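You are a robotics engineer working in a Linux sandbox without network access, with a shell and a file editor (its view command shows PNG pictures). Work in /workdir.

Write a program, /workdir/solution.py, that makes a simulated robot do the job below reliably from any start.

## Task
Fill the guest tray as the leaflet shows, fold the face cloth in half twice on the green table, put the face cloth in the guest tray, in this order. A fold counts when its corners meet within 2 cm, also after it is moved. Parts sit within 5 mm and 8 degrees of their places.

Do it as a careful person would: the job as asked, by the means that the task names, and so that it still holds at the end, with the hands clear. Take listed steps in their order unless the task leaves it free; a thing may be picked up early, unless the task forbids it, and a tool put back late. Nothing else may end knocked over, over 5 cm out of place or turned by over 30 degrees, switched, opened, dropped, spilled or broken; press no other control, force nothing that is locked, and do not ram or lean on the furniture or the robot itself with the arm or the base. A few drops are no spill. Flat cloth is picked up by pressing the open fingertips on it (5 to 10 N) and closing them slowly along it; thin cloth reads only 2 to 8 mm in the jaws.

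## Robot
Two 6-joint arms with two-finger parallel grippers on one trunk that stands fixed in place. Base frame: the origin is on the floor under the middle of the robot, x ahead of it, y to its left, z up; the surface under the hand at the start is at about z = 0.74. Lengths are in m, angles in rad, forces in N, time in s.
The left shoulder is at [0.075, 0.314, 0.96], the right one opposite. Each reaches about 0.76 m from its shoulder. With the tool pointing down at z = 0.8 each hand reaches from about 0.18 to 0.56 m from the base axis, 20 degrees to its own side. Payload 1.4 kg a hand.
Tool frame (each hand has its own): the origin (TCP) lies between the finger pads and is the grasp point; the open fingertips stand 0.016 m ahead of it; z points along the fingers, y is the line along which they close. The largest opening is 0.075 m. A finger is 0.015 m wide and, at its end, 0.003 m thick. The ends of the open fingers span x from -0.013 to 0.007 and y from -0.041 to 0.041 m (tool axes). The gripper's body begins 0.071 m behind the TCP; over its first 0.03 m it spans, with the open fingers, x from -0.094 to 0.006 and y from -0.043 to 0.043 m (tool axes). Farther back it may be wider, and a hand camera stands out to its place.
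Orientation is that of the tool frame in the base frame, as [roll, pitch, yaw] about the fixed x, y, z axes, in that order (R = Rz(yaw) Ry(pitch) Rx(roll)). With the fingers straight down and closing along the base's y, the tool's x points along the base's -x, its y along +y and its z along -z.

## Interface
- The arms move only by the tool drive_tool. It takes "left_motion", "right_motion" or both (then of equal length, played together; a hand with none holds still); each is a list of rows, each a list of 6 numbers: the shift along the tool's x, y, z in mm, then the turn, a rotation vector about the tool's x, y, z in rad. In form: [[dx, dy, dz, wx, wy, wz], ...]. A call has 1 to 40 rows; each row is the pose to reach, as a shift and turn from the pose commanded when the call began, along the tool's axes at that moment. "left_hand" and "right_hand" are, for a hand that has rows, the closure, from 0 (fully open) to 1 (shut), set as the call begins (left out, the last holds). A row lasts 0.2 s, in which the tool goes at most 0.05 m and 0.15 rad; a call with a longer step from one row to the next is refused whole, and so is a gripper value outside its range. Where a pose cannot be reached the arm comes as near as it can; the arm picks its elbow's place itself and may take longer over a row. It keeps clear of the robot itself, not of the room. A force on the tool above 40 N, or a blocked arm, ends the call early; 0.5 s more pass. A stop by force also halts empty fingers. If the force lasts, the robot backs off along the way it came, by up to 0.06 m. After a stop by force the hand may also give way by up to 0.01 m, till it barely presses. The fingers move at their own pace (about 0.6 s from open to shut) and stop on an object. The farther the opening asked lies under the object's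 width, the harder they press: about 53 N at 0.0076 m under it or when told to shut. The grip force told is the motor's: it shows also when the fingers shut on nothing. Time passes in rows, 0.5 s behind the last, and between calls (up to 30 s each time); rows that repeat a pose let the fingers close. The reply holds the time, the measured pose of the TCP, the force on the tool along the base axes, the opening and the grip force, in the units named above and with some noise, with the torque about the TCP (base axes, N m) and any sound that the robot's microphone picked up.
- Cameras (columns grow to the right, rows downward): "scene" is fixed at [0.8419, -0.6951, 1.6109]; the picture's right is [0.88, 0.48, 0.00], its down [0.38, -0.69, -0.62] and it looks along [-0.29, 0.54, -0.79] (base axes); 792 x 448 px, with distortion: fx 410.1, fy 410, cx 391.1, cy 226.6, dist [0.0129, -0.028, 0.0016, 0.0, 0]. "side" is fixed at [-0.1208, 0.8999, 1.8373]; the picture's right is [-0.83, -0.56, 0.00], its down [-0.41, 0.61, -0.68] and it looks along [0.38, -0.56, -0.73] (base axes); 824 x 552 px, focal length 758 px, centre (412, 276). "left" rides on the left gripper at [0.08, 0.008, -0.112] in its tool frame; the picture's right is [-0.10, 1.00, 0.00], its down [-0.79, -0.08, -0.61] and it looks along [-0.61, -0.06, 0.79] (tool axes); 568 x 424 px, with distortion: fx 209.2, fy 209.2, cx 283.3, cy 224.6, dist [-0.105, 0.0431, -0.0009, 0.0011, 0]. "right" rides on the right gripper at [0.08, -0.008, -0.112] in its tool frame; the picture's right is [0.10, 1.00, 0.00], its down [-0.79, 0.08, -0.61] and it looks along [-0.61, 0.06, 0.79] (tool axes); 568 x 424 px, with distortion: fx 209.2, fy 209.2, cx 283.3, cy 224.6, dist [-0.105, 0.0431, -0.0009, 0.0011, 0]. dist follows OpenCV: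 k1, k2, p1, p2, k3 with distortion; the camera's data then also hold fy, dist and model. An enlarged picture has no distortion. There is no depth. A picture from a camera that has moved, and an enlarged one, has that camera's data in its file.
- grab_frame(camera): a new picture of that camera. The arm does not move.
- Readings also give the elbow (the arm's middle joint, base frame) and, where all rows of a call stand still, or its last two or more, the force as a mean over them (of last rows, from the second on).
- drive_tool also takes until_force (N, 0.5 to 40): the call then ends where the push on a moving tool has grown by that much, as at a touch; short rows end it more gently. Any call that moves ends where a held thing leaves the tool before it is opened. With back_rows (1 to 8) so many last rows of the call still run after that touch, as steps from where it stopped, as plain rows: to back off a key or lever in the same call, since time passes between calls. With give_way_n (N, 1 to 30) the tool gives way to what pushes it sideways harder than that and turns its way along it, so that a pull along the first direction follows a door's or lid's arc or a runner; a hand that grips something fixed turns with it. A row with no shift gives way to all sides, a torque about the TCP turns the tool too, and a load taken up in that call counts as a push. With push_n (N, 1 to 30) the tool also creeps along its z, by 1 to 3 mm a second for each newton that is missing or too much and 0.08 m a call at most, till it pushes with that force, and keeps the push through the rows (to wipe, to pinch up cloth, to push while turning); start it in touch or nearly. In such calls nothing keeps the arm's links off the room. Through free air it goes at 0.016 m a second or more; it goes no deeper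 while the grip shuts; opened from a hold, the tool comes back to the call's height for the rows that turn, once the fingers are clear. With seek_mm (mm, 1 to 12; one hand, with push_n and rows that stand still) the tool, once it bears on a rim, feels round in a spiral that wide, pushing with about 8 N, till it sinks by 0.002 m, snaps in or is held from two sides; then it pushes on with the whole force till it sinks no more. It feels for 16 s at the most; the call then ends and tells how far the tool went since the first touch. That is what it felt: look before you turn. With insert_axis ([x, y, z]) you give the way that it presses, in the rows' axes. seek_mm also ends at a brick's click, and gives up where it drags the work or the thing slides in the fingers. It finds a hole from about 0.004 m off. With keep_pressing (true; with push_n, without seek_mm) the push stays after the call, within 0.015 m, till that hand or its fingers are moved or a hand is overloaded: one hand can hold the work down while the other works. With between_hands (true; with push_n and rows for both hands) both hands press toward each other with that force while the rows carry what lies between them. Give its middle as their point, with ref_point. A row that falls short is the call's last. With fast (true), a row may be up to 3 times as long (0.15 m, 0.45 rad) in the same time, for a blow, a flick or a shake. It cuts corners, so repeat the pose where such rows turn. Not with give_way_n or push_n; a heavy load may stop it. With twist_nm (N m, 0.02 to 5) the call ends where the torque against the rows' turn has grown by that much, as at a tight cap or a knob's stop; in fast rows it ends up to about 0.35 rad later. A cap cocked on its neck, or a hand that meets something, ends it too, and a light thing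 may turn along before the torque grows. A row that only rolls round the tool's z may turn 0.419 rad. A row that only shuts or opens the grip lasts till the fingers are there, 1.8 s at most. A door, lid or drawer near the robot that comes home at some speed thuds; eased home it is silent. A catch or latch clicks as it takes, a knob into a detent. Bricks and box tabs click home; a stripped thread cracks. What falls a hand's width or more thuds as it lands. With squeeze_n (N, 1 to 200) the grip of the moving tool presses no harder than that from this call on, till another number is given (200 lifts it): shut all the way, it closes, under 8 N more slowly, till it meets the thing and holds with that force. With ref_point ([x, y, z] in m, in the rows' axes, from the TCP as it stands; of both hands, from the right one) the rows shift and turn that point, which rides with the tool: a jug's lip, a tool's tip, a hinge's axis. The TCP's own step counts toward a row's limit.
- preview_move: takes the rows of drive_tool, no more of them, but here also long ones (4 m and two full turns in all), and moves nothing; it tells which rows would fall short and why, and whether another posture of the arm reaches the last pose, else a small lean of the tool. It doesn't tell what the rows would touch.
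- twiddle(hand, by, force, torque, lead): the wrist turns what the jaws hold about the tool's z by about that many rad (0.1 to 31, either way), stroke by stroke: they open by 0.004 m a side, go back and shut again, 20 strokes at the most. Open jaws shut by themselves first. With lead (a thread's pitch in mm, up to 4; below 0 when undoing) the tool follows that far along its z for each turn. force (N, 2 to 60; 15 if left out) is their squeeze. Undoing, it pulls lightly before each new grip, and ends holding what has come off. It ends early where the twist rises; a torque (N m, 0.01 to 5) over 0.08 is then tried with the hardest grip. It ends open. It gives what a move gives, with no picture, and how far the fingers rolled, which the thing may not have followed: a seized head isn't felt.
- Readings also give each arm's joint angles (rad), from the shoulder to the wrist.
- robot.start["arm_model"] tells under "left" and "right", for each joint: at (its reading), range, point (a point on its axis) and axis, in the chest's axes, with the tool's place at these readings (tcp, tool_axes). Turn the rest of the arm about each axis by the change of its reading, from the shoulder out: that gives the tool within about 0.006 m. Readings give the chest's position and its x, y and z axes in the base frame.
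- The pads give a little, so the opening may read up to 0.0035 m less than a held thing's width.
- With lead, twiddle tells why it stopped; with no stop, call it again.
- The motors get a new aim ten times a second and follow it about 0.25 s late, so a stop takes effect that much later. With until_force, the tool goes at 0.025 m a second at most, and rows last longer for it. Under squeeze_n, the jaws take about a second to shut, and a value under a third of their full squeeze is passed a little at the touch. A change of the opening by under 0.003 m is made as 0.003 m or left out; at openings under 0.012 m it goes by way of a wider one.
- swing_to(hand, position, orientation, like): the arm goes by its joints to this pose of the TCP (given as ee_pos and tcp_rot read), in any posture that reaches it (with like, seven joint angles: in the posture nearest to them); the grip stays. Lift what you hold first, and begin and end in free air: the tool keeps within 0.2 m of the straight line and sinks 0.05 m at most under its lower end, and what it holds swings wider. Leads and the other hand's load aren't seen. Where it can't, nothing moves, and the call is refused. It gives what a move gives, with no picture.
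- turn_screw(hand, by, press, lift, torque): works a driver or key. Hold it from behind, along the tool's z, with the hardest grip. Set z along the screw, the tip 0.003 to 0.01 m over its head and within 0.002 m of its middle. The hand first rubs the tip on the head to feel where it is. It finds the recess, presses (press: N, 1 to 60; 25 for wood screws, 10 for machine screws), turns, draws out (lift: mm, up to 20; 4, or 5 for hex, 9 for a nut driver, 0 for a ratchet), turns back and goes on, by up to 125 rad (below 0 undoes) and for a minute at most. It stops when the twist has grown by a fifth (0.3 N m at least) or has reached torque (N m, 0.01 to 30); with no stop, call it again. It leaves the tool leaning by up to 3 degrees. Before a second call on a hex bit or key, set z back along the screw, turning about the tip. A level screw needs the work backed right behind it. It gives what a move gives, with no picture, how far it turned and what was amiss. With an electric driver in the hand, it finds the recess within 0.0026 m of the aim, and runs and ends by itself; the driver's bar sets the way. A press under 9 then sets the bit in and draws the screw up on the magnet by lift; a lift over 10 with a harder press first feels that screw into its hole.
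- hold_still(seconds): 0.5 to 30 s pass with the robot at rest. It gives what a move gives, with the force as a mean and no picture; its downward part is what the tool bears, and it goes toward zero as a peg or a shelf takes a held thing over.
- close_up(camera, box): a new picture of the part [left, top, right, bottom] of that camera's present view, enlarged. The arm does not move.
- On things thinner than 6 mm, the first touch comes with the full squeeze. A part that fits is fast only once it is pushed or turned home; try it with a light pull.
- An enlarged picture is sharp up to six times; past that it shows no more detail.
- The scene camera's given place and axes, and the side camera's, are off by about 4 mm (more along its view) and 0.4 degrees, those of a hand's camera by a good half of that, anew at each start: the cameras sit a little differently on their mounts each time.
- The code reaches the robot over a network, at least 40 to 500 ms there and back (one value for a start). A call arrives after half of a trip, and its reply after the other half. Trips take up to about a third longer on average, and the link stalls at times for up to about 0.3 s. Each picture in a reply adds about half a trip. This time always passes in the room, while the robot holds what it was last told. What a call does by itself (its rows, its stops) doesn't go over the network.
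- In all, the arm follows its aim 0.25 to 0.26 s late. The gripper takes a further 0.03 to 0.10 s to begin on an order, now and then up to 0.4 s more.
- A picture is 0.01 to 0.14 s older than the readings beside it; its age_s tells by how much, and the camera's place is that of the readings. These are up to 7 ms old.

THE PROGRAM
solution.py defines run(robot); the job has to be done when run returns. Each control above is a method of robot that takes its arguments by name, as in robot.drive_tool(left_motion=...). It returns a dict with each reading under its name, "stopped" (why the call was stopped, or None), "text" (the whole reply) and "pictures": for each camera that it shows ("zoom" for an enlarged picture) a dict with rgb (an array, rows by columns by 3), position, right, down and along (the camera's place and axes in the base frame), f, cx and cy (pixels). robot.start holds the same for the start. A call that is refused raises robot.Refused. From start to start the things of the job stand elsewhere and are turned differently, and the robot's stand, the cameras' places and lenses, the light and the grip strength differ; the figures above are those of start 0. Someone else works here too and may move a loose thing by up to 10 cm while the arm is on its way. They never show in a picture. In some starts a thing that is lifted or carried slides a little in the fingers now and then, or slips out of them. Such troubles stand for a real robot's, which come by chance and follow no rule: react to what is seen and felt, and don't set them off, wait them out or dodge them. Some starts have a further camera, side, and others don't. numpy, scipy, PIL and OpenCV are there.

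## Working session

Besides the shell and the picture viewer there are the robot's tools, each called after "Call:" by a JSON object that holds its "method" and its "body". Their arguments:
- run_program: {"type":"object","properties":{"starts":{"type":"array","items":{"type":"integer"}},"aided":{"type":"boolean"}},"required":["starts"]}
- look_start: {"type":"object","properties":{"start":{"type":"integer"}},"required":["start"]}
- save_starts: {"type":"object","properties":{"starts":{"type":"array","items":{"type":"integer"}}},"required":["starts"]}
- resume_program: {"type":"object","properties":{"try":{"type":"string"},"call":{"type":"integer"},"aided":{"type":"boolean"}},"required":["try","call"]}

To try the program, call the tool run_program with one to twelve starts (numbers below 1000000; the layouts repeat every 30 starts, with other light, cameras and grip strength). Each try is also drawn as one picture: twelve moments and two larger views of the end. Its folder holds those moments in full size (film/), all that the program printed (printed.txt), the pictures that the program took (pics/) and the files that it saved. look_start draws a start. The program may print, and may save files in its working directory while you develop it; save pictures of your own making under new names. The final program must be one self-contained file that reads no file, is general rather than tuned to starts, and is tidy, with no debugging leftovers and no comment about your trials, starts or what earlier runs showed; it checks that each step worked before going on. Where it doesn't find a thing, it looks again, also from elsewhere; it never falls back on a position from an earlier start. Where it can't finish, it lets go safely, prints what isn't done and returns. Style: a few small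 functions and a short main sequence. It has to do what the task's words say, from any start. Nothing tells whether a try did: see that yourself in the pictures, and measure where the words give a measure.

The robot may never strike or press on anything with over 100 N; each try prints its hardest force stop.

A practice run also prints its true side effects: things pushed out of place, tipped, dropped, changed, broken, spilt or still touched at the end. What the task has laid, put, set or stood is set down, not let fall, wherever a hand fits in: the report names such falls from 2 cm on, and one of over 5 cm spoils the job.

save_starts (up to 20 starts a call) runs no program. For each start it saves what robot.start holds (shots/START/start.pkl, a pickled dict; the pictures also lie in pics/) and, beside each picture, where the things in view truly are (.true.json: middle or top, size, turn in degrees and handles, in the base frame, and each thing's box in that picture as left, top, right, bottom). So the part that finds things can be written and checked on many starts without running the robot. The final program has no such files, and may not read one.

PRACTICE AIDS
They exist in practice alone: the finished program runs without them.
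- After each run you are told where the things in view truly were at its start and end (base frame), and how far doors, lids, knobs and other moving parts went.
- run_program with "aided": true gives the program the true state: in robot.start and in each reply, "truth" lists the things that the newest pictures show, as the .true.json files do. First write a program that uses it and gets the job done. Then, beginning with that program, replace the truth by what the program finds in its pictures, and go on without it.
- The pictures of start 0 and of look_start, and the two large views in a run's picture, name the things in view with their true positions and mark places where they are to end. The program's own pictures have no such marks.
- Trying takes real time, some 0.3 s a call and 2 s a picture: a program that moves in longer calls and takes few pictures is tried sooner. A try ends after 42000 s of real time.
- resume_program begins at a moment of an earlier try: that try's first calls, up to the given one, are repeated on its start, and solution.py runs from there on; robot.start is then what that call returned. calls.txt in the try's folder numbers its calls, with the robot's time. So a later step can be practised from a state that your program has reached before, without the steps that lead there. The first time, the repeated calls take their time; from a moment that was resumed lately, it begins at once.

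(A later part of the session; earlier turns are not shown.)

```bash
cd /workdir && cat src/outline.py src/handle.py src/spread.py
```

```text
# ------------------------------------------------------- the cloth's outline

SIDE, CELL = 0.3, 0.002
CLOTH_LOOKOUTS = {"left": (0.25, 0.26, 0.98, 0, -0.1, 0), "right": (0.9, 0.32, 1.0, 0, 0.05, 0)}


def is_purple(c):
    blueness = c[..., 1] + 0.5 * np.minimum(c[..., 0], 0.3) - 0.1 * np.clip(c[..., 2], -1.5, 0.5)
    return ramp(blueness, 0.3, 0.54) * band(c[..., 0], 0.03, 0.1, 0.5, 0.65)


def cloth_outline(scene, shots, height):
    """The outline, anticlockwise, of what looks like cloth at this height in every shot that sees it."""
    spans = [np.arange(-size / 2 - 0.04, size / 2 + 0.04, CELL) for size in scene.table.size]
    cells = scene.table.world(at_level(np.stack(np.meshgrid(*spans), -1), height))
    votes = np.full(cells.shape[:2], 2.0, np.float32)
    for shot in shots:
        if shot.position[0] > scene.leaflet.place.value[0]:
            shot.hide(scene.leaflet.corners(), 0.008)
        pixels = shot.project(cells)
        votes = np.where(shot.open(pixels), np.minimum(votes, sample(shot.painted(is_purple), pixels)), votes)
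    mask = cv2.GaussianBlur(votes % 2, (0, 0), 1.0) > 0.5
    loops = cv2.findContours(mask.astype(np.uint8), cv2.RETR_EXTERNAL, cv2.CHAIN_APPROX_NONE)[0]
    if max(map(cv2.contourArea, loops), default=0) < 0.06 * (SIDE / CELL) ** 2:
        raise Trouble("the cloth is not found")
    loop = max(loops, key=cv2.contourArea)[::-1, 0]
    return along_loop(cells[loop[:, 1], loop[:, 0], :2], CELL)[0]


def see_cloth(scene, height=0.003):
    """The cloth's outline from the scene camera and from both hands."""
    rig = scene.rig
    make_way(scene)
    shots = [scene.overview()]
    rig.swing({arm: lookout(arm, *CLOTH_LOOKOUTS[arm.side]) for arm in rig.arms}, gaps={arm: 0.0 for arm in rig.arms})
    rig.rest()
    shots += [rig.look(arm) for arm in rig.arms]
    rig.swing({arm: arm.parked for arm in rig.arms})
    scene.find_tray_again(shots)
    scene.heap, scene.outline = None, cloth_outline(scene, shots, height)
    dev_outline(scene.outline, "seen")
    return scene.outline


def lies_as_seen(scene, arm):
    """Whether a hand's camera finds cloth all along the inside of the last outline."""
    shot = scene.rig.look(arm)
    inside = scene.outline + 0.012 * leftwards(unit(np.roll(scene.outline, -5, 0) - np.roll(scene.outline, 5, 0)))
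    pixels = shot.project(at_level(inside, TABLE_Z + 0.004))
    bare = np.mean(is_table(shot.colours(pixels)) * shot.open(pixels))
    log("bare", bare)
    return bare < 0.15


def share_open(outline):
    return cv2.contourArea(outline.astype(np.float32)) / SIDE ** 2


def leftwards(way):
    return np.asarray(way)[..., 1::-1] * [-1, 1]


def angle_of(way):
    return np.arctan2(way[..., 1], way[..., 0])


def nearest(outline, point):
    return outline[np.linalg.norm(outline - point, axis=1).argmin()]


def quadrangle(outline):
    """Where the four straight sides of an outline meet, anticlockwise from the near right."""
    corners = cv2.boxPoints(cv2.minAreaRect(outline.astype(np.float32))).astype(float)
    normals = unit(leftwards(np.roll(corners, -1, 0) - corners))
    offsets = np.sum(normals * corners, 1)
    for width in (0.012, 0.006, 0.004):
        misses = outline @ normals.T - offsets
        for i in range(4):
            weights = (np.abs(misses).argmin(1) == i) / (1 + (misses[:, i] / width) ** 2) ** 2 + 1e-9
            normal = np.linalg.eigh(np.cov(outline.T, aweights=weights))[1][:, 0]
            if abs(normal @ normals[i]) > 0.9:
                normals[i] = normal * np.sign(normal @ normals[i])
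            offsets[i] = np.average(outline @ normals[i], weights=weights)
    corners = np.array([np.linalg.solve(normals[[i - 1, i]], offsets[[i - 1, i]]) for i in range(4)])
    return np.roll(corners, -corners.sum(1).argmin(), 0)


def side_lengths(corners):
    return np.linalg.norm(np.roll(corners, -1, 0) - corners, axis=1)


def shortfalls(outline, corners):
    """How far the outline stays from each corner."""
    return np.array([np.linalg.norm(nearest(outline, corner) - corner) for corner in corners])


def straight_edges(outline):
    """The ends of the outline's long straight stretches, and how much each end looks like a corner of the cloth."""
    def bend(reach):
        ahead, behind = (np.roll(outline, int(k * reach / CELL), 0) - outline for k in (-1, 1))
        return wrap(angle_of(ahead) - angle_of(-behind))
    wide, sharp = bend(0.05), bend(0.016)
    likeness = band(wide, 1.0, 1.4, 1.8, 2.3) * ramp(sharp, 0.7, 1.2)
    ends = np.flatnonzero((sharp + wide == ndimage.maximum_filter1d(sharp + wide, 25, mode="wrap")) & (sharp + wide > 0.7))
    ends = np.r_[ends, np.flatnonzero((wide == ndimage.minimum_filter1d(wide, 25, mode="wrap")) & (wide < -0.5))]
    for i, j in itertools.permutations(ends, 2):
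        stretch = np.roll(outline, -i, 0)[:(j - i) % len(outline) + 1]
        length = np.linalg.norm(stretch[-1] - stretch[0])
        bulge = np.abs((stretch - stretch[0]) @ leftwards(unit(stretch[-1] - stretch[0]))).max()
        if 0.22 < length < 0.37 and bulge < 0.008 + 0.04 * length:
            yield outline[[i, j]], likeness[[i, j]]


def sight_corner(scene, arm, guess, along, inward, height):
    """Where a hand's camera sees a corner of the cloth whose edges run the given ways."""
    shot = scene.rig.look(arm, at_level(guess + ring(0.08, 8), TABLE_Z))
    steps = np.stack(np.meshgrid(*[np.arange(-80, 81) / 1000] * 2), -1)
    grid = guess + steps @ [along, inward]
    pixels = shot.project(at_level(grid, TABLE_Z + height))
    votes = (2 * sample(shot.painted(is_purple), pixels) - 1) * shot.open(pixels)
    depth = steps[50:-50, 50:-50].min(-1)
    pattern = np.sign(depth) * (np.abs(depth) < 0.0075)
    scores = cv2.filter2D(votes, -1, pattern / np.abs(pattern).sum(), borderType=cv2.BORDER_CONSTANT)
    corner = grid.reshape(-1, 2)[scores.argmax()]
    log("corner", guess, corner, scores.max(), dev_cloth())
    dev_note("corner")
    if scores.max() < 0.5:
        raise Trouble("a corner of the cloth is not seen")
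    return corner


# -------------------------------------------------------- handling the cloth

TOE = np.array([0.002, 0.0, TIP])
STIFFNESS = np.array([90, 90, 90, 18, 14, 14])
NIP_SQUEEZE, EMPTY, WIDEST_ROLL = 25, 0.0007, 1.8


def tips_at(spot, height, axes):
    """The tool's pose that has the fingertips at a height over a spot of the table."""
    return at_level(spot, TABLE_Z + height) - axes @ TOE, axes


def tips(pose):
    return pose[0] + pose[1] @ TOE


def shifted(pose, way):
    return pose[0] + at_level(way, 0.0), pose[1]


def within_reach(arm, pose):
    """The pose, leaned outwards or inwards about the fingertips as far as the arm needs to reach it."""
    aside = turn(2, arm.bearing(tips(pose)))[:, 1]
    for lean in sorted(np.arange(-0.9, 1.7, 0.04), key=abs):
        leaned = tips_at(tips(pose), tips(pose)[2] - TABLE_Z, spin(-lean * aside) @ pose[1])
        if arm.solve(*leaned, 0.12) is not None:
            return leaned
    raise Trouble("a pose is out of reach")


def reaching(arm, spot, height, heading, lean=0.0):
    """The tool's pose over a spot that comes nearest to a heading and an outward lean."""
    roll = np.clip(heading - arm.bearing(spot), -WIDEST_ROLL, WIDEST_ROLL)
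    return within_reach(arm, tips_at(spot, height, hand_axes(arm.bearing(spot), lean, roll)))


def heading_of(arm, pose):
    """Where the hand's camera faces, as an angle near the arm's bearing."""
    return arm.bearing(pose[0]) + wrap(angle_of(pose[1][:, 1]) - np.pi / 2 - arm.bearing(pose[0]))


def footings(scene, arm, spot, across, gap):
    """The rating and the tool's pose for each way that the fingertips can stand level on a spot."""
    for way, lean in itertools.product((1, -1), (0.05, -0.2, 0.28, -0.42, 0.5, 0.7, 0.88)):
        pose = tips_at(spot, 0, hand_axes(angle_of(way * leftwards(across)), lean))
        rating = ease(arm, pose, 0.05)
        if rating is not None:
            rating -= lean ** 2 + crowding(scene, arm, lifted(pose, 0.003), None, gap)
            if rating > -np.inf:
                yield rating, pose


def is_free(scene, ways):
    """Whether the arms can go through equally many poses together and meet nothing but the table top."""
    ways = spaced({arm: [way[0], *way] for arm, way in ways.items()}, 0.05, 0.2)
    paths = {arm: [arm.solve(*pose, 0.01) for pose in way] for arm, way in ways.items()}
    if any(q is None for path in paths.values() for q in path):
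        dev_why("reach", [[i for i, q in enumerate(path) if q is None] for path in paths.values()])
        return False
    for arm, path in paths.items():
        other = scene.rig.other(arm)
        for i, q in enumerate(path):
            room = scene.room(arm, q, 0.03, neighbour=other.bulk(paths[other][i] if other in paths else other.goal))
            room[0, 1] = np.inf
            if room.min() < 0:
                dev_why(arm.side, i, len(path), np.unravel_index(room.argmin(), room.shape), room.min())
                return False
    return True


def pressing(arm, pose, force):
    """The posture to aim at for the fingertips to press down with a force at this pose."""
    q = arm.solve(*pose)
    if q is None:
        raise Trouble("a pose is out of reach")
    levers = jacobian(arm.side, q)
    lift = levers[2] + np.cross(levers[3:].T, pose[1] @ TOE)[:, 2]
    return np.clip(q - force * lift / STIFFNESS, *arm.limits.T)


def touch_down(scene, poses, gap, force):
    """Press the fingertips on the cloth at poses on the table; gives the poses at which they have met it."""
    rig = scene.rig
    for arm, pose in poses.items():
        travel(scene, arm, arm.solve(*lifted(pose, HOVER)), max(gap, 1e-4))
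    if not lies_as_seen(scene, arm):
        raise Trouble("the cloth is not where it was")
    rig.follow({arm: [lifted(pose, 0.03)] * 3 for arm, pose in poses.items()}, 0.07)
    for arm, pose in poses.items():
        rig.settle(arm, lifted(pose, 0.03)[0], 0.0025, weights=(1, 1, 0.2), rounds=2)
    rig.follow({arm: [lifted(arm.aim(), -0.03)] * 2 for arm in poses}, 0.06)
    poses = {arm: lifted(pose, arm.pose()[0][2] - pose[0][2] - 0.002) for arm, pose in poses.items()}
    rig.play({arm: [pressing(arm, pose, share * force) for share in (0.5, 1, 1)] for arm, pose in poses.items()})
    log("pressed", [((tips(pose) - TABLE_Z * UP) * 1000, (tips(arm.pose()) - tips(pose)) * 1000, DEV["last"][arm.side + "_wrist_force"]) for arm, pose in poses.items()])
    return poses


def rub(scene, poses, shifts, force, rows, **grip):
    """Move pressing fingertips evenly along the table."""
    shares = [*np.linspace(0, 1, rows + 1)[1:], 1, 1]
    scene.rig.play({arm: [pressing(arm, shifted(pose, share * shifts[arm]), force) for share in shares]
                    for arm, pose in poses.items()}, **grip)
    return {arm: shifted(pose, shifts[arm]) for arm, pose in poses.items()}


def nip(scene, poses, shifts, gap, force=6):
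    """Pinch up the cloth; the hands shift as they close, for one finger to stay where it is."""
    poses = touch_down(scene, poses, gap, force)
    poses = rub(scene, poses, shifts, force, 4, gaps={arm: 0.0 for arm in poses}, squeeze=NIP_SQUEEZE)
    log("shut", [(arm.gap * 1000, (tips(arm.pose()) - tips(pose)) * 1000) for arm, pose in poses.items()])
    carry(scene, {arm: [lifted(pose, 0.005), lifted(pose, 0.025)] for arm, pose in poses.items()})


def carry(scene, ways, speed=0.14):
    """Move the hands that hold the cloth."""
    scene.rig.follow(ways, speed)
    if min(arm.gap for arm in ways) < EMPTY:
        raise Trouble("the cloth is not in the fingers")


def lift_off(scene, arms):
    scene.rig.follow({arm: [lifted(arm.pose(), 0.015), reaching(arm, tips(arm.pose()), 0.09, heading_of(arm, arm.pose()))]
                      for arm in arms}, 0.1)


def release(scene, arms):
    scene.rig.grip({arm: 0.04 for arm in arms})
    lift_off(scene, arms)


def set_down(scene, poses, inward, height):
    """Bring pinched points down at poses on the table, drawing the cloth straight behind them, and let go."""
    carry(scene, {arm: [lifted(shifted(pose, 0.012 * inward), height + 0.035), *[lifted(pose, height + 0.014)] * 3]
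                  for arm, pose in poses.items()}, 0.06)
    for arm, pose in poses.items():
        scene.rig.settle(arm, lifted(pose, height + 0.014)[0], 0.002, weights=(1, 1, 0.3))
    scene.rig.follow({arm: [lifted(arm.aim(), pose[0][2] + height - arm.pose()[0][2])] * 2 for arm, pose in poses.items()}, 0.05)
    log("set down", [(arm.pose()[0] - pose[0]) * 1000 for arm, pose in poses.items()])
    release(scene, poses)


def let_go(scene):
    """After a mishap, lower what the hands still hold of the cloth and take them away."""
    for arm in scene.rig.arms:
        spot, heading = tips(arm.pose()), heading_of(arm, arm.pose())
        if EMPTY < arm.gap < 0.028 and spot[2] > TABLE_Z + 0.04:
            with contextlib.suppress(Trouble):
                way = [reaching(arm, spot, height, heading) for height in np.linspace(spot[2] - TABLE_Z, 0.035, 5)]
                while way and not is_free(scene, {arm: [arm.aim(), *way]}):
                    way.pop()
                scene.rig.follow({arm: [arm.aim(), *way]})
        scene.rig.grip({arm: 0.04})
        if tips(arm.pose())[2] < TABLE_Z + 0.07:
            lift_off(scene, [arm])


def best_footing(scene, spot, across, gap, shift):
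    """The arm and the tool's pose that are best for pressing on a spot and moving on from there."""
    options = [(rating, arm, pose) for arm in scene.rig.arms for rating, pose in footings(scene, arm, spot, across, gap)
               if is_free(scene, {arm: [pose, shifted(pose, shift), lifted(shifted(pose, shift), 0.03)]})]
    if not options:
        raise Trouble("the cloth is out of reach")
    return max(options, key=first)[1:]


def smooth_out(scene, spot, way):
    """Hold the cloth down at a spot with one finger while the other strokes it the given way."""
    arm, pose = best_footing(scene, spot, way, OPENING, way * OPENING / 2)
    tilted = tips_at(spot, 0, spin(at_level(leftwards(way), 0.0) * -0.05) @ pose[1])
    poses = touch_down(scene, {arm: tilted}, 0, 3)
    for gap in np.linspace(0, OPENING, 4)[1:]:
        poses = rub(scene, poses, {arm: way * OPENING / 6}, 3, 1, gaps={arm: gap})
    lift_off(scene, [arm])


# ------------------------------------------------------- spreading the cloth

# How far ahead of the work place and how high the hands go while they lay a hanging cloth down.
LAY_OUTWARDS = np.array([(-0.02, 0.33), (0.01, 0.265), (0.09, 0.19), (0.18, 0.11), (0.23, 0.065), (0.275, 0.025), (0.3, 0.009)])
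LAY_INWARDS = np.array([(0.36, 0.33), (0.33, 0.265), (0.25, 0.19), (0.16, 0.11), (0.11, 0.065), (0.065, 0.025), (0.03, 0.009)])


def work_place(scene):
    """The middle of the near edge of a free square beside the tray."""
    beside = scene.tray.world(Tray.corners)[:, 1].max() + 0.045 + SIDE / 2
    return np.array([max(scene.table.place.value[0] - Table.size[0] / 2 + 0.015, 0.25), max(beside, 0.12)])


def corner_nips(scene, arm, corner, along, inward, gap, bite):
    """The rating, the tool's pose, the closing shift and the point that is held, for each way to pinch a corner."""
    diagonal = unit(along + inward)
    for across, merit in ((diagonal, 0.5), (along, 0), (inward, 0)):
        held = corner + bite * unit(across + diagonal)
        for rating, pose in footings(scene, arm, held - across * gap / 2, across, gap):
            yield rating + merit, pose, across * 0.4 * gap, held


def laying_ways(scene, nips, span, course, lean):
    """The poses that take two pinched points up, square them to the robot and lay the cloth down behind them."""
    left, right = (nips[arm][3] for arm in scene.rig.arms)
    swerve = wrap(np.pi / 2 - angle_of(left - right))
    stages = [(1, work_place(scene) + [ahead, 0], height) for ahead, height in course]
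    stages = [(share, stages[0][1], height) for share, height in ((0, 0.1), (0.25, 0.22), (0.5, 0.29), (0.75, 0.33))] + stages
    ways = {}
    for arm, (_, pose, shift, _) in nips.items():
        ways[arm] = [lifted(shifted(pose, shift), 0.03)]
        for share, goal, height in stages:
            half = SIDES[arm.side] * (share * span * unit(left - right) + (1 - share) * (left - right)) / 2
            spot = share * goal + (1 - share) * (left + right) / 2 + turn(2, share * swerve)[:2, :2] @ half
            ways[arm].append(reaching(arm, spot, height, heading_of(arm, pose) + share * swerve, lean))
    return ways


def plan_laying(scene, ends, gap, bite, courses, whole=False):
    """The pinches at the ends of an edge and the ways on along the course for a near or a far edge, or None."""
    along = unit(ends[1] - ends[0])
    options = []
    for arms in (scene.rig.arms, scene.rig.arms[::-1]):
        swerve = wrap(-SIDES[arms[0].side] * np.pi / 2 - angle_of(along))
        choices = [list(corner_nips(scene, arm, end, sign * along, leftwards(along), gap, bite))
                   for arm, end, sign in zip(arms, ends, (1, -1))] if abs(swerve) < 2.1 else [[]]
        for pair in itertools.product(*choices):
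            twists = [abs(heading_of(arm, n[1]) + swerve - arm.bearing(work_place(scene) + [0.15, 0])) for arm, n in zip(arms, pair)]
            rating = pair[0][0] + pair[1][0] - np.sum(ramp(np.array(twists), 1.4, 3)) * 2
            options.append((rating, dict(zip(arms, pair)), courses[arms[0] is scene.rig.right]))
    options = (option for option in sorted(options, key=first, reverse=True)
               if is_free(scene, {arm: [n[1], lifted(n[1], HOVER)] for arm, n in option[1].items()}))
    for _, nips, course in itertools.islice(options, 25):
        span = np.linalg.norm(np.subtract(*[n[3] for n in nips.values()]))
        span += SIDE - 0.004 - np.linalg.norm(ends[1] - ends[0]) if whole else 0
        for lean in (0, 0.4, 0.8):
            with contextlib.suppress(Trouble):
                ways = laying_ways(scene, nips, span, course, lean)
                if is_free(scene, ways):
                    log("laying", ends, course[0], "span", span, lean, [(arm.side, n[0], n[2]) for arm, n in nips.items()])
                    return nips, ways
    return None


def take_edge(scene, nips, gap):
    nip(scene, {arm: n[1] for arm, n in nips.items()}, {arm: n[2] for arm, n in nips.items()}, gap)


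def lay_by_edge(scene, outline, known, last, turn_over):
    """Lift the cloth by a long straight stretch, best an edge of its own, and lay it down; gives where it was let go."""
    rated = []
    for ends, likeness in straight_edges(outline):
        length = np.linalg.norm(ends[1] - ends[0])
        likeness = np.maximum(likeness, [0.7 * any(np.linalg.norm(end - corner) < 0.05 for corner in known) for end in ends])
        again = len(last) == 2 and shortfalls(ends, last).max() < 0.07
        whole = abs(length - SIDE + 0.012) < 0.025 and likeness.min() > 0.3
        rated.append((likeness.sum() + whole - 5 * abs(length - SIDE) - 3 * again, ends, whole))
    log("edges", [(r, e) for r, e, _ in sorted(rated, key=first, reverse=True)[:3]])
    for rating, ends, whole in sorted(rated, key=first, reverse=True)[:3]:
        plan = rating > 0 and plan_laying(scene, ends, 0.044, 0.03, (LAY_INWARDS, LAY_OUTWARDS)[::-1 if turn_over else 1], whole)
        if plan:
            dev_mark(ends)
            take_edge(scene, plan[0], 0.044)
            carry(scene, plan[1])
            release(scene, scene.rig.arms)
            return [tips(way[-1])[:2] for way in plan[1].values()]
    return None


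def lay_by_tip(scene, outline, middle):
    """Hang the cloth from an outlying point and lay it down with its lowest corner trailing; gives where it was let go."""
    arm, gap = scene.rig.left, 0.044
    end = np.minimum(work_place(scene) + [0.14, 0.26], [1, scene.table.place.value[1] + Table.size[1] / 2 - 0.07])
    start = end - [0, 0.42]
    for tip, _ in peaks(outline, np.linalg.norm(outline - middle, axis=1), 8, 0.05):
        inward = unit(outline.mean(0) - tip)
        sides = unit(inward - leftwards(inward)), unit(inward + leftwards(inward))
        for _, pose, shift, held in sorted(corner_nips(scene, arm, tip, *sides, gap, 0.03), key=first, reverse=True)[:6]:
            stages = [(held, 0.1), ((held + start) / 2, 0.33), (start, 0.43)]
            stages += [(start + share * (end - start), height) for share, height in ((0.2, 0.34), (0.55, 0.18), (0.9, 0.03), (1, 0.012))]
            roll = heading_of(arm, pose) - arm.bearing(held)
            try:
                way = [reaching(arm, spot, height, arm.bearing(spot) + roll) for spot, height in stages]
            except Trouble:
                continue
            if is_free(scene, {arm: [lifted(pose, 0.03), *way]}):
                dev_mark([tip])
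                nip(scene, {arm: pose}, {arm: shift}, gap)
                carry(scene, {arm: way}, 0.18)
                release(scene, [arm])
                return [end]
    raise Trouble("the cloth is out of reach")


def spread(scene):
    """Lay the cloth out flat; gives its corners."""
    last, known, best, idle, smoothed = [], [], 0, 0, 0
    for _ in range(16):
        outline = see_cloth(scene)
        square, share = quadrangle(outline), share_open(outline)
        short = shortfalls(outline, square)
        squarish = np.abs(side_lengths(square) - SIDE).max() < 0.025 and share > 0.85
        log("open", share, side_lengths(square), short)
        if squarish and short.max() < 0.011:
            return square
        try:
            if squarish and short.max() < 0.05 and smoothed < 3:
                smoothed += 1
                corner = square[short.argmax()]
                way = unit(corner - nearest(outline, corner))
                dev_mark([corner - way * (2 * short.max() + 0.015), corner])
                smooth_out(scene, corner - way * (2 * short.max() + 0.015), way)
                continue
            best, idle = (share, 0) if share > best + 0.04 else (best, idle + 1)
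            if len(last) == 1:
                known = known + [outline[np.linalg.norm(outline - last[0], axis=1).argmax()]]
            laid = last and idle < 3 and lay_by_edge(scene, outline, known, last, smoothed > 1)
            if not laid:
                laid, best = lay_by_tip(scene, outline, np.mean(last or outline, 0)), 0
            last, known, smoothed = laid, laid if last else [], 0
        except Trouble as trouble:
            log("TROUBLE", trouble)
            let_go(scene)
            last, known = [], []
    raise Trouble("the cloth does not come to lie flat")
```

```bash
cd /workdir && cat src/fold.py src/devhead.py exp/m1.py mass.sh par.sh mk.sh
```

```text
# --------------------------------------------------------- folding the cloth

LAY_DOUBLE = np.array([(-0.04, 0.32), (-0.04, 0.31), (-0.04, 0.3), (0, 0.28), (0.06, 0.26), (0.12, 0.228), (0.175, 0.18),
                       (0.205, 0.135), (0.13, 0.125), (0.08, 0.085), (0.065, 0.06)])
CARRY_HEIGHT = 0.17
TUNE = dict(skew=0.007, bias=0.005, short=0.04, out=0.012, tilt=0.5, high=0.09, end=0.033, bite=0.038, w=0.5, drag=0.005, scoop=0.3, force=8)


def fold_first(scene, square):
    """Lift the flat cloth by its near corners, lay its far half down, and bring the corners on to the other two."""
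    rig, ends, gap = scene.rig, square[[3, 0]], 0.03
    plan = plan_laying(scene, ends, gap, 0.024, [LAY_DOUBLE] * 2)
    if not plan:
        raise Trouble("the cloth is out of reach")
    nips, ways = plan
    take_edge(scene, nips, gap)
    carry(scene, {arm: way + way[-1:] * 2 for arm, way in ways.items()})
    corners = [sight_corner(scene, arm, work_place(scene) + [0.02, side * SIDE / 2], [0, -side], [1, 0], 0.003)
               for arm, side in zip(rig.arms, (1, -1))]
    along = unit(corners[1] - corners[0])
    if abs(np.linalg.norm(corners[1] - corners[0]) - SIDE + 0.003) > 0.012:
        raise Trouble("the lower half of the cloth does not lie flat")
    swerve, goals = turn(2, angle_of(along) - angle_of(ends[1] - ends[0])), {}
    for arm, corner, end in zip(rig.arms, corners, ends):
        # The upper layer is laid a little askew: it will run ahead on the inside of the second fold.
        corner = corner + TUNE["skew"] * (along - SIDES[arm.side] * leftwards(along)) - TUNE["bias"] * leftwards(along)
        goals[arm] = tips_at(corner + swerve[:2, :2] @ (nips[arm][3] - end), 0, swerve @ nips[arm][1][1])
    set_down(scene, goals, leftwards(along), 0.01)


def scoop(scene, arm, poses, gaps):
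    """Pinch up both layers of an edge: the hand tilts as it closes, so that the outer finger stays on the table."""
    sunk = touch_down(scene, {arm: poses[0]}, gaps[0], TUNE["force"])[arm][0][2] - poses[0][0][2]
    for pose, gap in zip(poses[1:], gaps[1:]):
        scene.rig.play({arm: [pressing(arm, lifted(pose, sunk), TUNE["force"])] * 3}, {arm: gap}, NIP_SQUEEZE)
        log("scoop", arm.gap * 1000, (tips(arm.pose()) - tips(pose)) * 1000)


def fold_second(scene, strip):
    """Turn the left end of the strip over on to its right end, in an arc that keeps it taut, and sweep its edge open."""
    arm, gaps = scene.rig.left, (0.062, 0.042, 0.022, 0.0)
    along = unit(strip[:2].mean(0) - strip[2:].mean(0))
    across = leftwards(along)
    held = [TUNE["w"], 1 - TUNE["w"]] @ strip[2:] + TUNE["bite"] * along
    end = [1 - TUNE["w"], TUNE["w"]] @ strip[:2] - TUNE["short"] * along - TUNE["out"] * across
    stages = [(held - along * max(gap, 0.01) / 2, 0, -tilt) for gap, tilt in zip(gaps, (0.07, 0.1, TUNE["scoop"] * 0.65, TUNE["scoop"]))]
    stages += [(held + (end - held) * (1 - np.cos(angle)) / 2, 0.012 + (TUNE["end"] - 0.012) * angle / np.pi + TUNE["high"] * np.sin(angle),
                np.interp(angle, (0.3, 2), (-TUNE["scoop"], TUNE["tilt"]))) for angle in np.linspace(0.1, np.pi, 15)]
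    stages += [(end + 0.055 * along, 0.033, 0.35), (end + 0.055 * along, 0.1, 0.2)]
    for lean in (0.2, 0.35, 0.05, 0.5):
        way = [tips_at(spot, height, spin(at_level(across, 0.0) * tilt) @ hand_axes(angle_of(across), lean))
               for spot, height, tilt in stages]
        if is_free(scene, {arm: way}):
            log("flip", lean)
            scoop(scene, arm, way, gaps)
            carry(scene, {arm: way[len(gaps):-2] + [way[-3]] * 2}, 0.12)
            scene.rig.settle(arm, way[-3][0], 0.003, weights=(1, 1, 0.3), rounds=2)
            dev_zoom(scene, "held")
            scene.rig.grip({arm: 0.04})
            return scene.rig.follow({arm: way[-2:]}, 0.08)
    raise Trouble("the cloth is out of reach")


def folded_to(scene, depth, height):
    """The corners of the folded cloth, which has to be half as wide as the flat one, and so deep."""
    outline = see_cloth(scene, height)
    corners = quadrangle(outline)
    log("folded", corners, side_lengths(corners), shortfalls(outline, corners))
    if np.abs(side_lengths(corners) - [SIDE / 2, depth] * 2).max() > 0.025 or shortfalls(outline, corners).max() > 0.025:
        raise Trouble("the fold is not neat")
    return corners


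def ways_into_bay(scene, arm, pose, slant):
    """The rating and the poses of each way to draw the cloth, which is held at a slant, into the bay, corners last."""
    for quarter in np.arange(4) * np.pi / 2:
        swerve, drawn = wrap(scene.tray.place.value[2] + quarter - slant), turn(2, quarter) @ [1, 1, 0]
        way = [tips_at(tips(pose), CARRY_HEIGHT, pose[1])]
        for on, height in ((-0.04, CARRY_HEIGHT), (-0.04, 0.08), (-0.022, 0.04), (TUNE["drag"], 0.017)):
            clear_of_parts = np.minimum(on * drawn, [1, 0.005, 0])
            way.append(tips_at(scene.tray.world(clear_of_parts + [*Tray.bay, 0]), height, turn(2, swerve) @ pose[1]))
        with contextlib.suppress(Trouble):
            way[:3] = [within_reach(arm, high) for high in way[:3]]
            if ease(arm, way[-1]) is not None and is_free(scene, {arm: [pose, *way]}):
                yield ease(arm, way[-1]) - 0.1 * swerve ** 2 + 0.2 * drawn[1], way


def put_in_bay(scene, packet):
    """Pinch the middle of the folded cloth and lay it in the tray's bay."""
    arm, sides = scene.rig.right, np.roll(packet, -1, 0) - packet
    slant = angle_of(sides[0] - sides[2] + leftwards(sides[3] - sides[1]))
    options = [(rating + merit, pose) for rating, pose in footings(scene, arm, packet.mean(0), unit(packet[3] - packet[1]), OPENING)
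               for merit, _ in ways_into_bay(scene, arm, pose, slant)]
    if not options:
        raise Trouble("the cloth is out of reach")
    nip(scene, {arm: max(options, key=first)[1]}, {arm: np.zeros(2)}, OPENING, 10)
    pose = arm.aim()
    for _ in range(3):
        _, way = max(ways_into_bay(scene, arm, pose, slant), key=first, default=(0, None))
        if not way:
            raise Trouble("the bay is out of reach")
        carry(scene, {arm: way[:2]}, 0.1)
        dev_zoom(scene, "carried")
        before = scene.tray.world(Tray.corners)
        scene.find_tray_again([scene.overview(), scene.rig.look(arm)])
        if np.abs(scene.tray.world(Tray.corners) - before).max() < 0.008:
            break
    carry(scene, {arm: way[2:] + way[-1:]}, 0.07)
    scene.rig.grip({arm: OPENING}, rows=4)
    lift_off(scene, [arm])
import pickle, time, os, traceback
DEV = dict(shots=[], t0=time.time(), calls=0, t=0, truth=None, file=None)
def fmt(a):
    if isinstance(a, (np.ndarray, np.floating, float)): return str(np.round(np.asarray(a, float), 4).tolist())
    if isinstance(a, (list, tuple)): return '[' + ', '.join(map(fmt, a)) + ']'
    return str(a)
def log(*a):
    s = ' '.join(map(fmt, a))
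    if DEV['file']: print(f"[c{DEV['calls']} t{DEV['t']:.0f} p{len(DEV['shots'])-1}]", s, file=DEV['file'], flush=True)
    elif DEV.get('say'): print(s)
def keep(shot):
    if DEV['file']: shot.truth = DEV['truth']; shot.call = DEV['calls']; DEV['shots'].append(shot)
    if len(DEV['shots']) > 45: DEV['shots'][-45].smooth = None
class Spy:
    def __init__(s, robot):
        s.r = robot; s.start = robot.start; s.Refused = robot.Refused; DEV['truth'] = robot.start.get('truth'); DEV['file'] = open('log.txt', 'w')
    def __getattr__(s, name):
        def call(**k):
            DEV['calls'] += 1
            o = getattr(s.r, name)(**k)
            DEV['t'] = o.get('t', DEV['t']); DEV['truth'] = o.get('truth', DEV['truth']); DEV['last'] = o
            for line in o['text'].split('\n'):
                if not line.startswith(('left', 'right', 'chest', 't:', 'taken')) and 'times' not in line: log('  >>', line)
            return o
        return call
def true_things():
    T = {}
    for t in DEV['truth'] or []:
        n = t['name'].split()[-1]
        if 'centre' in t and 'cheese' not in t['name']: T[{'tube': 'balm'}.get(n, n)] = t
    return T
def dump(extra=None):
    S = [dict(rgb=cv2.imencode('.jpg', s.rgb, [cv2.IMWRITE_JPEG_QUALITY, 97, cv2.IMWRITE_JPEG_SAMPLING_FACTOR, cv2.IMWRITE_JPEG_SAMPLING_FACTOR_444])[1], position=s.position, axes=s.axes, focal=s.focal, centre=s.centre, dist=s.dist, tint=s.tint,
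              hidden=cv2.imencode('.png', s.hidden)[1], cam=s.arm.side if s.arm else 'scene', q=s.q, truth=s.truth, call=s.call, note=getattr(s, 'note', None),
              hands=getattr(s, 'hands', None)) for s in DEV['shots']]
    pickle.dump(dict(shots=S, extra=extra), open('shots.pkl', 'wb'))
    log('real time', round(time.time() - DEV['t0']), 'cpu', round(time.process_time()))

def dev_pose(t):
    return np.array(t['centre']), t['tilt']
def dev_true(part):
    t = true_things().get(part.name)
    return t and [((np.array(t['centre']) - part.world([0, 0, max(t['size'][2], part.height) / 2 if part.name == 'candle' else part.height / 2])) * 1000).round(1), t['tilt']]
def dev_offset(scene, part):
    T = true_things(); t, y = T.get(part.name), T.get('tray')
    if not t or not y: return None
    seat = np.array(y['centre']) + turn(2, scene.tray.place.value[2]) @ [*Tray.pockets[part.name if part.name != 'soap' else 'dish'][:2], 0]
    return [((np.array(t['centre']) - seat)[:2] * 1000).round(1), 'foot', round((t['foot_top_z'][0] - .74) * 1000), 'tilt', t['tilt']]

def dev_save(scene, name='state.pkl'):
    rig = scene.rig
    D = dict(table=scene.table.place.value, tray=scene.tray.place.value, leaflet=scene.leaflet.place.value, scene_error=rig.scene_error.value,
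             tints={(k.side if k else 'scene'): v for k, v in rig.tints.items()}, lenses={k: {a: b for a, b in v.__dict__.items() if a != 'rgb'} for k, v in rig.lenses.items()},
             parts=[(p.frame and p.pose(), p.stowed) for p in scene.parts], calls=DEV['calls'],
             arms=[dict(offsets=a.offsets.value, stand=a.stand.value, mount=a.mount.value, **{k: getattr(a, k) for k in ('way', 'trim', 'goal', 'sent', 'parked', 'eye', 'limits', 'base', 'side')}) for a in rig.arms])
    pickle.dump(D, open(name, 'wb')); log('SAVED', name, DEV['calls'])
def dev_load(robot, D):
    rig = Rig.__new__(Rig); rig.robot = robot; rig.arms = []
    for d in D['arms']:
        a = Arm.__new__(Arm); a.__dict__.update(d); a.load = a.hold = None
        for k in ('offsets', 'stand', 'mount'): setattr(a, k, Unknown(d[k], 0.001))
        a.read(robot.start); a.parked_bulk = a.bulk(a.parked); rig.arms.append(a)
    rig.left, rig.right = rig.arms; rig.scene_error = Unknown(D['scene_error'], 0.001)
    rig.tints = {getattr(rig, k, None): v for k, v in D['tints'].items()}; rig.lenses = {}
    for k, v in D['lenses'].items(): rig.lenses[k] = View.__new__(View); rig.lenses[k].__dict__.update(v)
    scene = Scene(rig, Table(D['table']), Tray(D['tray']), Leaflet(D['leaflet'])); rig.screen = scene.leaflet
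    for p, (pose, stowed) in zip(scene.parts, D['parts']):
        p.stowed = stowed
        if pose: p.put(*pose)
    DEV['calls'] = D['calls']; DEV['scene'] = scene
    return scene
def dev_cloth():
    c = true_things().get('cloth')
    return c and [(np.array(c['own_corners']) * 1000 - [0, 0, 740]).round().astype(int).tolist(), c['lies_open']]
def dev_outline(outline, note):
    if DEV['file']:
        DEV['shots'][-1].note = note; DEV['shots'][-1].hands = DEV['outline'] = dict(outline=outline, marks=[]); log(note, dev_cloth())
def dev_mark(points):
    if DEV['file']: DEV['outline']['marks'] = np.array(points)
def dev_note(note):
    if DEV['file']: DEV['shots'][-1].note = note
def dev_why(*a):
    DEV['why'] = fmt(a)
    if DEV.get('whys'): log('why', *a)
def dev_zoom(scene, note, r=0.11):
    c = true_things().get('cloth')
    if DEV['file'] and c:
        at = tips(min(scene.rig.arms, key=lambda a: a.pose()[0][2]).pose()) if note in ('held', 'carried') else at_level(c['centre'], .75)
        scene.rig.look(None, at + block([-r, -r, -.01], [r, r, 0], 1)).note = note
        log(note, dev_cloth(), [((tips(a.pose()) * 1000).round(), a.gap) for a in scene.rig.arms if a.pose()[0][2] < .95])
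def views(scene,Q):
    R=scene.rig.right
    for h in (.06,.09):
        travel(scene,R,R.solve(*reaching(R,Q[0]+.02*unit(Q[2]-Q[0]),h,R.bearing(Q[0]),.6)),OPENING)
        scene.rig.look(R,at_level(Q[0]+.012*unit(Q[2]-Q[0])+ring(.06,8),TABLE_Z+.012)).note='layers'
    make_way(scene)
def run(robot):
    rig=Rig(Spy(robot)); rng=np.random.default_rng(int(abs(rig.lenses['scene'].position[0])*1e5)+PAR.get('seed',0)); scene=None
    try:
        table,tray,leaflet,shots=survey(rig)
        scene=Scene(rig,table,tray,leaflet)
        for s in shots: s.screen=leaflet
        take_stock(scene,[scene.overview(),shots[2],shots[4],shots[9],shots[11],shots[17]])
        fill_tray(scene); dev_save(scene)
        base=dict(TUNE)
        for k in range(PAR['n']+2):
            if time.time()-DEV['t0']>PAR['limit']*60: break
            for name,v in PAR['vary'].items(): TUNE[name]=float(rng.choice(v))
            log('TUNE',{n:TUNE[n] for n in PAR['vary']})
            try:
                Q=spread(scene); log('FLAT',dev_cloth()); dev_save(scene,f'flat{k}.pkl')
                fold_first(scene,Q); make_way(scene); dev_zoom(scene,'FOLD1',.16); dev_save(scene,f'strip{k}.pkl')
                fold_second(scene,folded_to(scene,SIDE,.006)); make_way(scene); dev_zoom(scene,'FOLD2'); dev_save(scene,f'packet{k}.pkl')
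                Q=folded_to(scene,SIDE/2,.012); views(scene,Q)
                if k>=PAR['n']-1 or time.time()-DEV['t0']>PAR['limit']*60-600:
                    put_in_bay(scene,Q); make_way(scene); dev_zoom(scene,'LAID',.14); fill_tray(scene); break
            except Trouble as t:
                log('TROUBLE',t); let_go(scene)
    except Exception:
        log(traceback.format_exc()); print(traceback.format_exc()[-200:])
    finally:
        dump(scene and dict(table=scene.table.place.value,tray=scene.tray.place.value,leaflet=scene.leaflet.place.value))
#!/bin/bash
# mass.sh mN "k=v" : full-run dev build with PAR
cd /workdir; echo "PAR=dict($2)" > /tmp/par.py; ./mk.sh /tmp/par.py exp/$1.py
#!/bin/bash
# par.sh cN state "dict(...)"
cd /workdir; echo "PAR=dict($3)" > /tmp/par.py; ./mkr.sh "/tmp/par.py exp/h.py exp/$1.py" $2 >/dev/null
#!/bin/bash
# mk.sh exp/file.py : dev build
cd /workdir; (for f in $(cat src/ORDER); do cat src/$f.py; done; cat src/devhead.py; cat "$@") > solution.py; python3 -m py_compile solution.py; date
grep -oE "^(def|class) \w+" solution.py | sort | uniq -d | sed 's/^/DUPLICATE /' >&2
```

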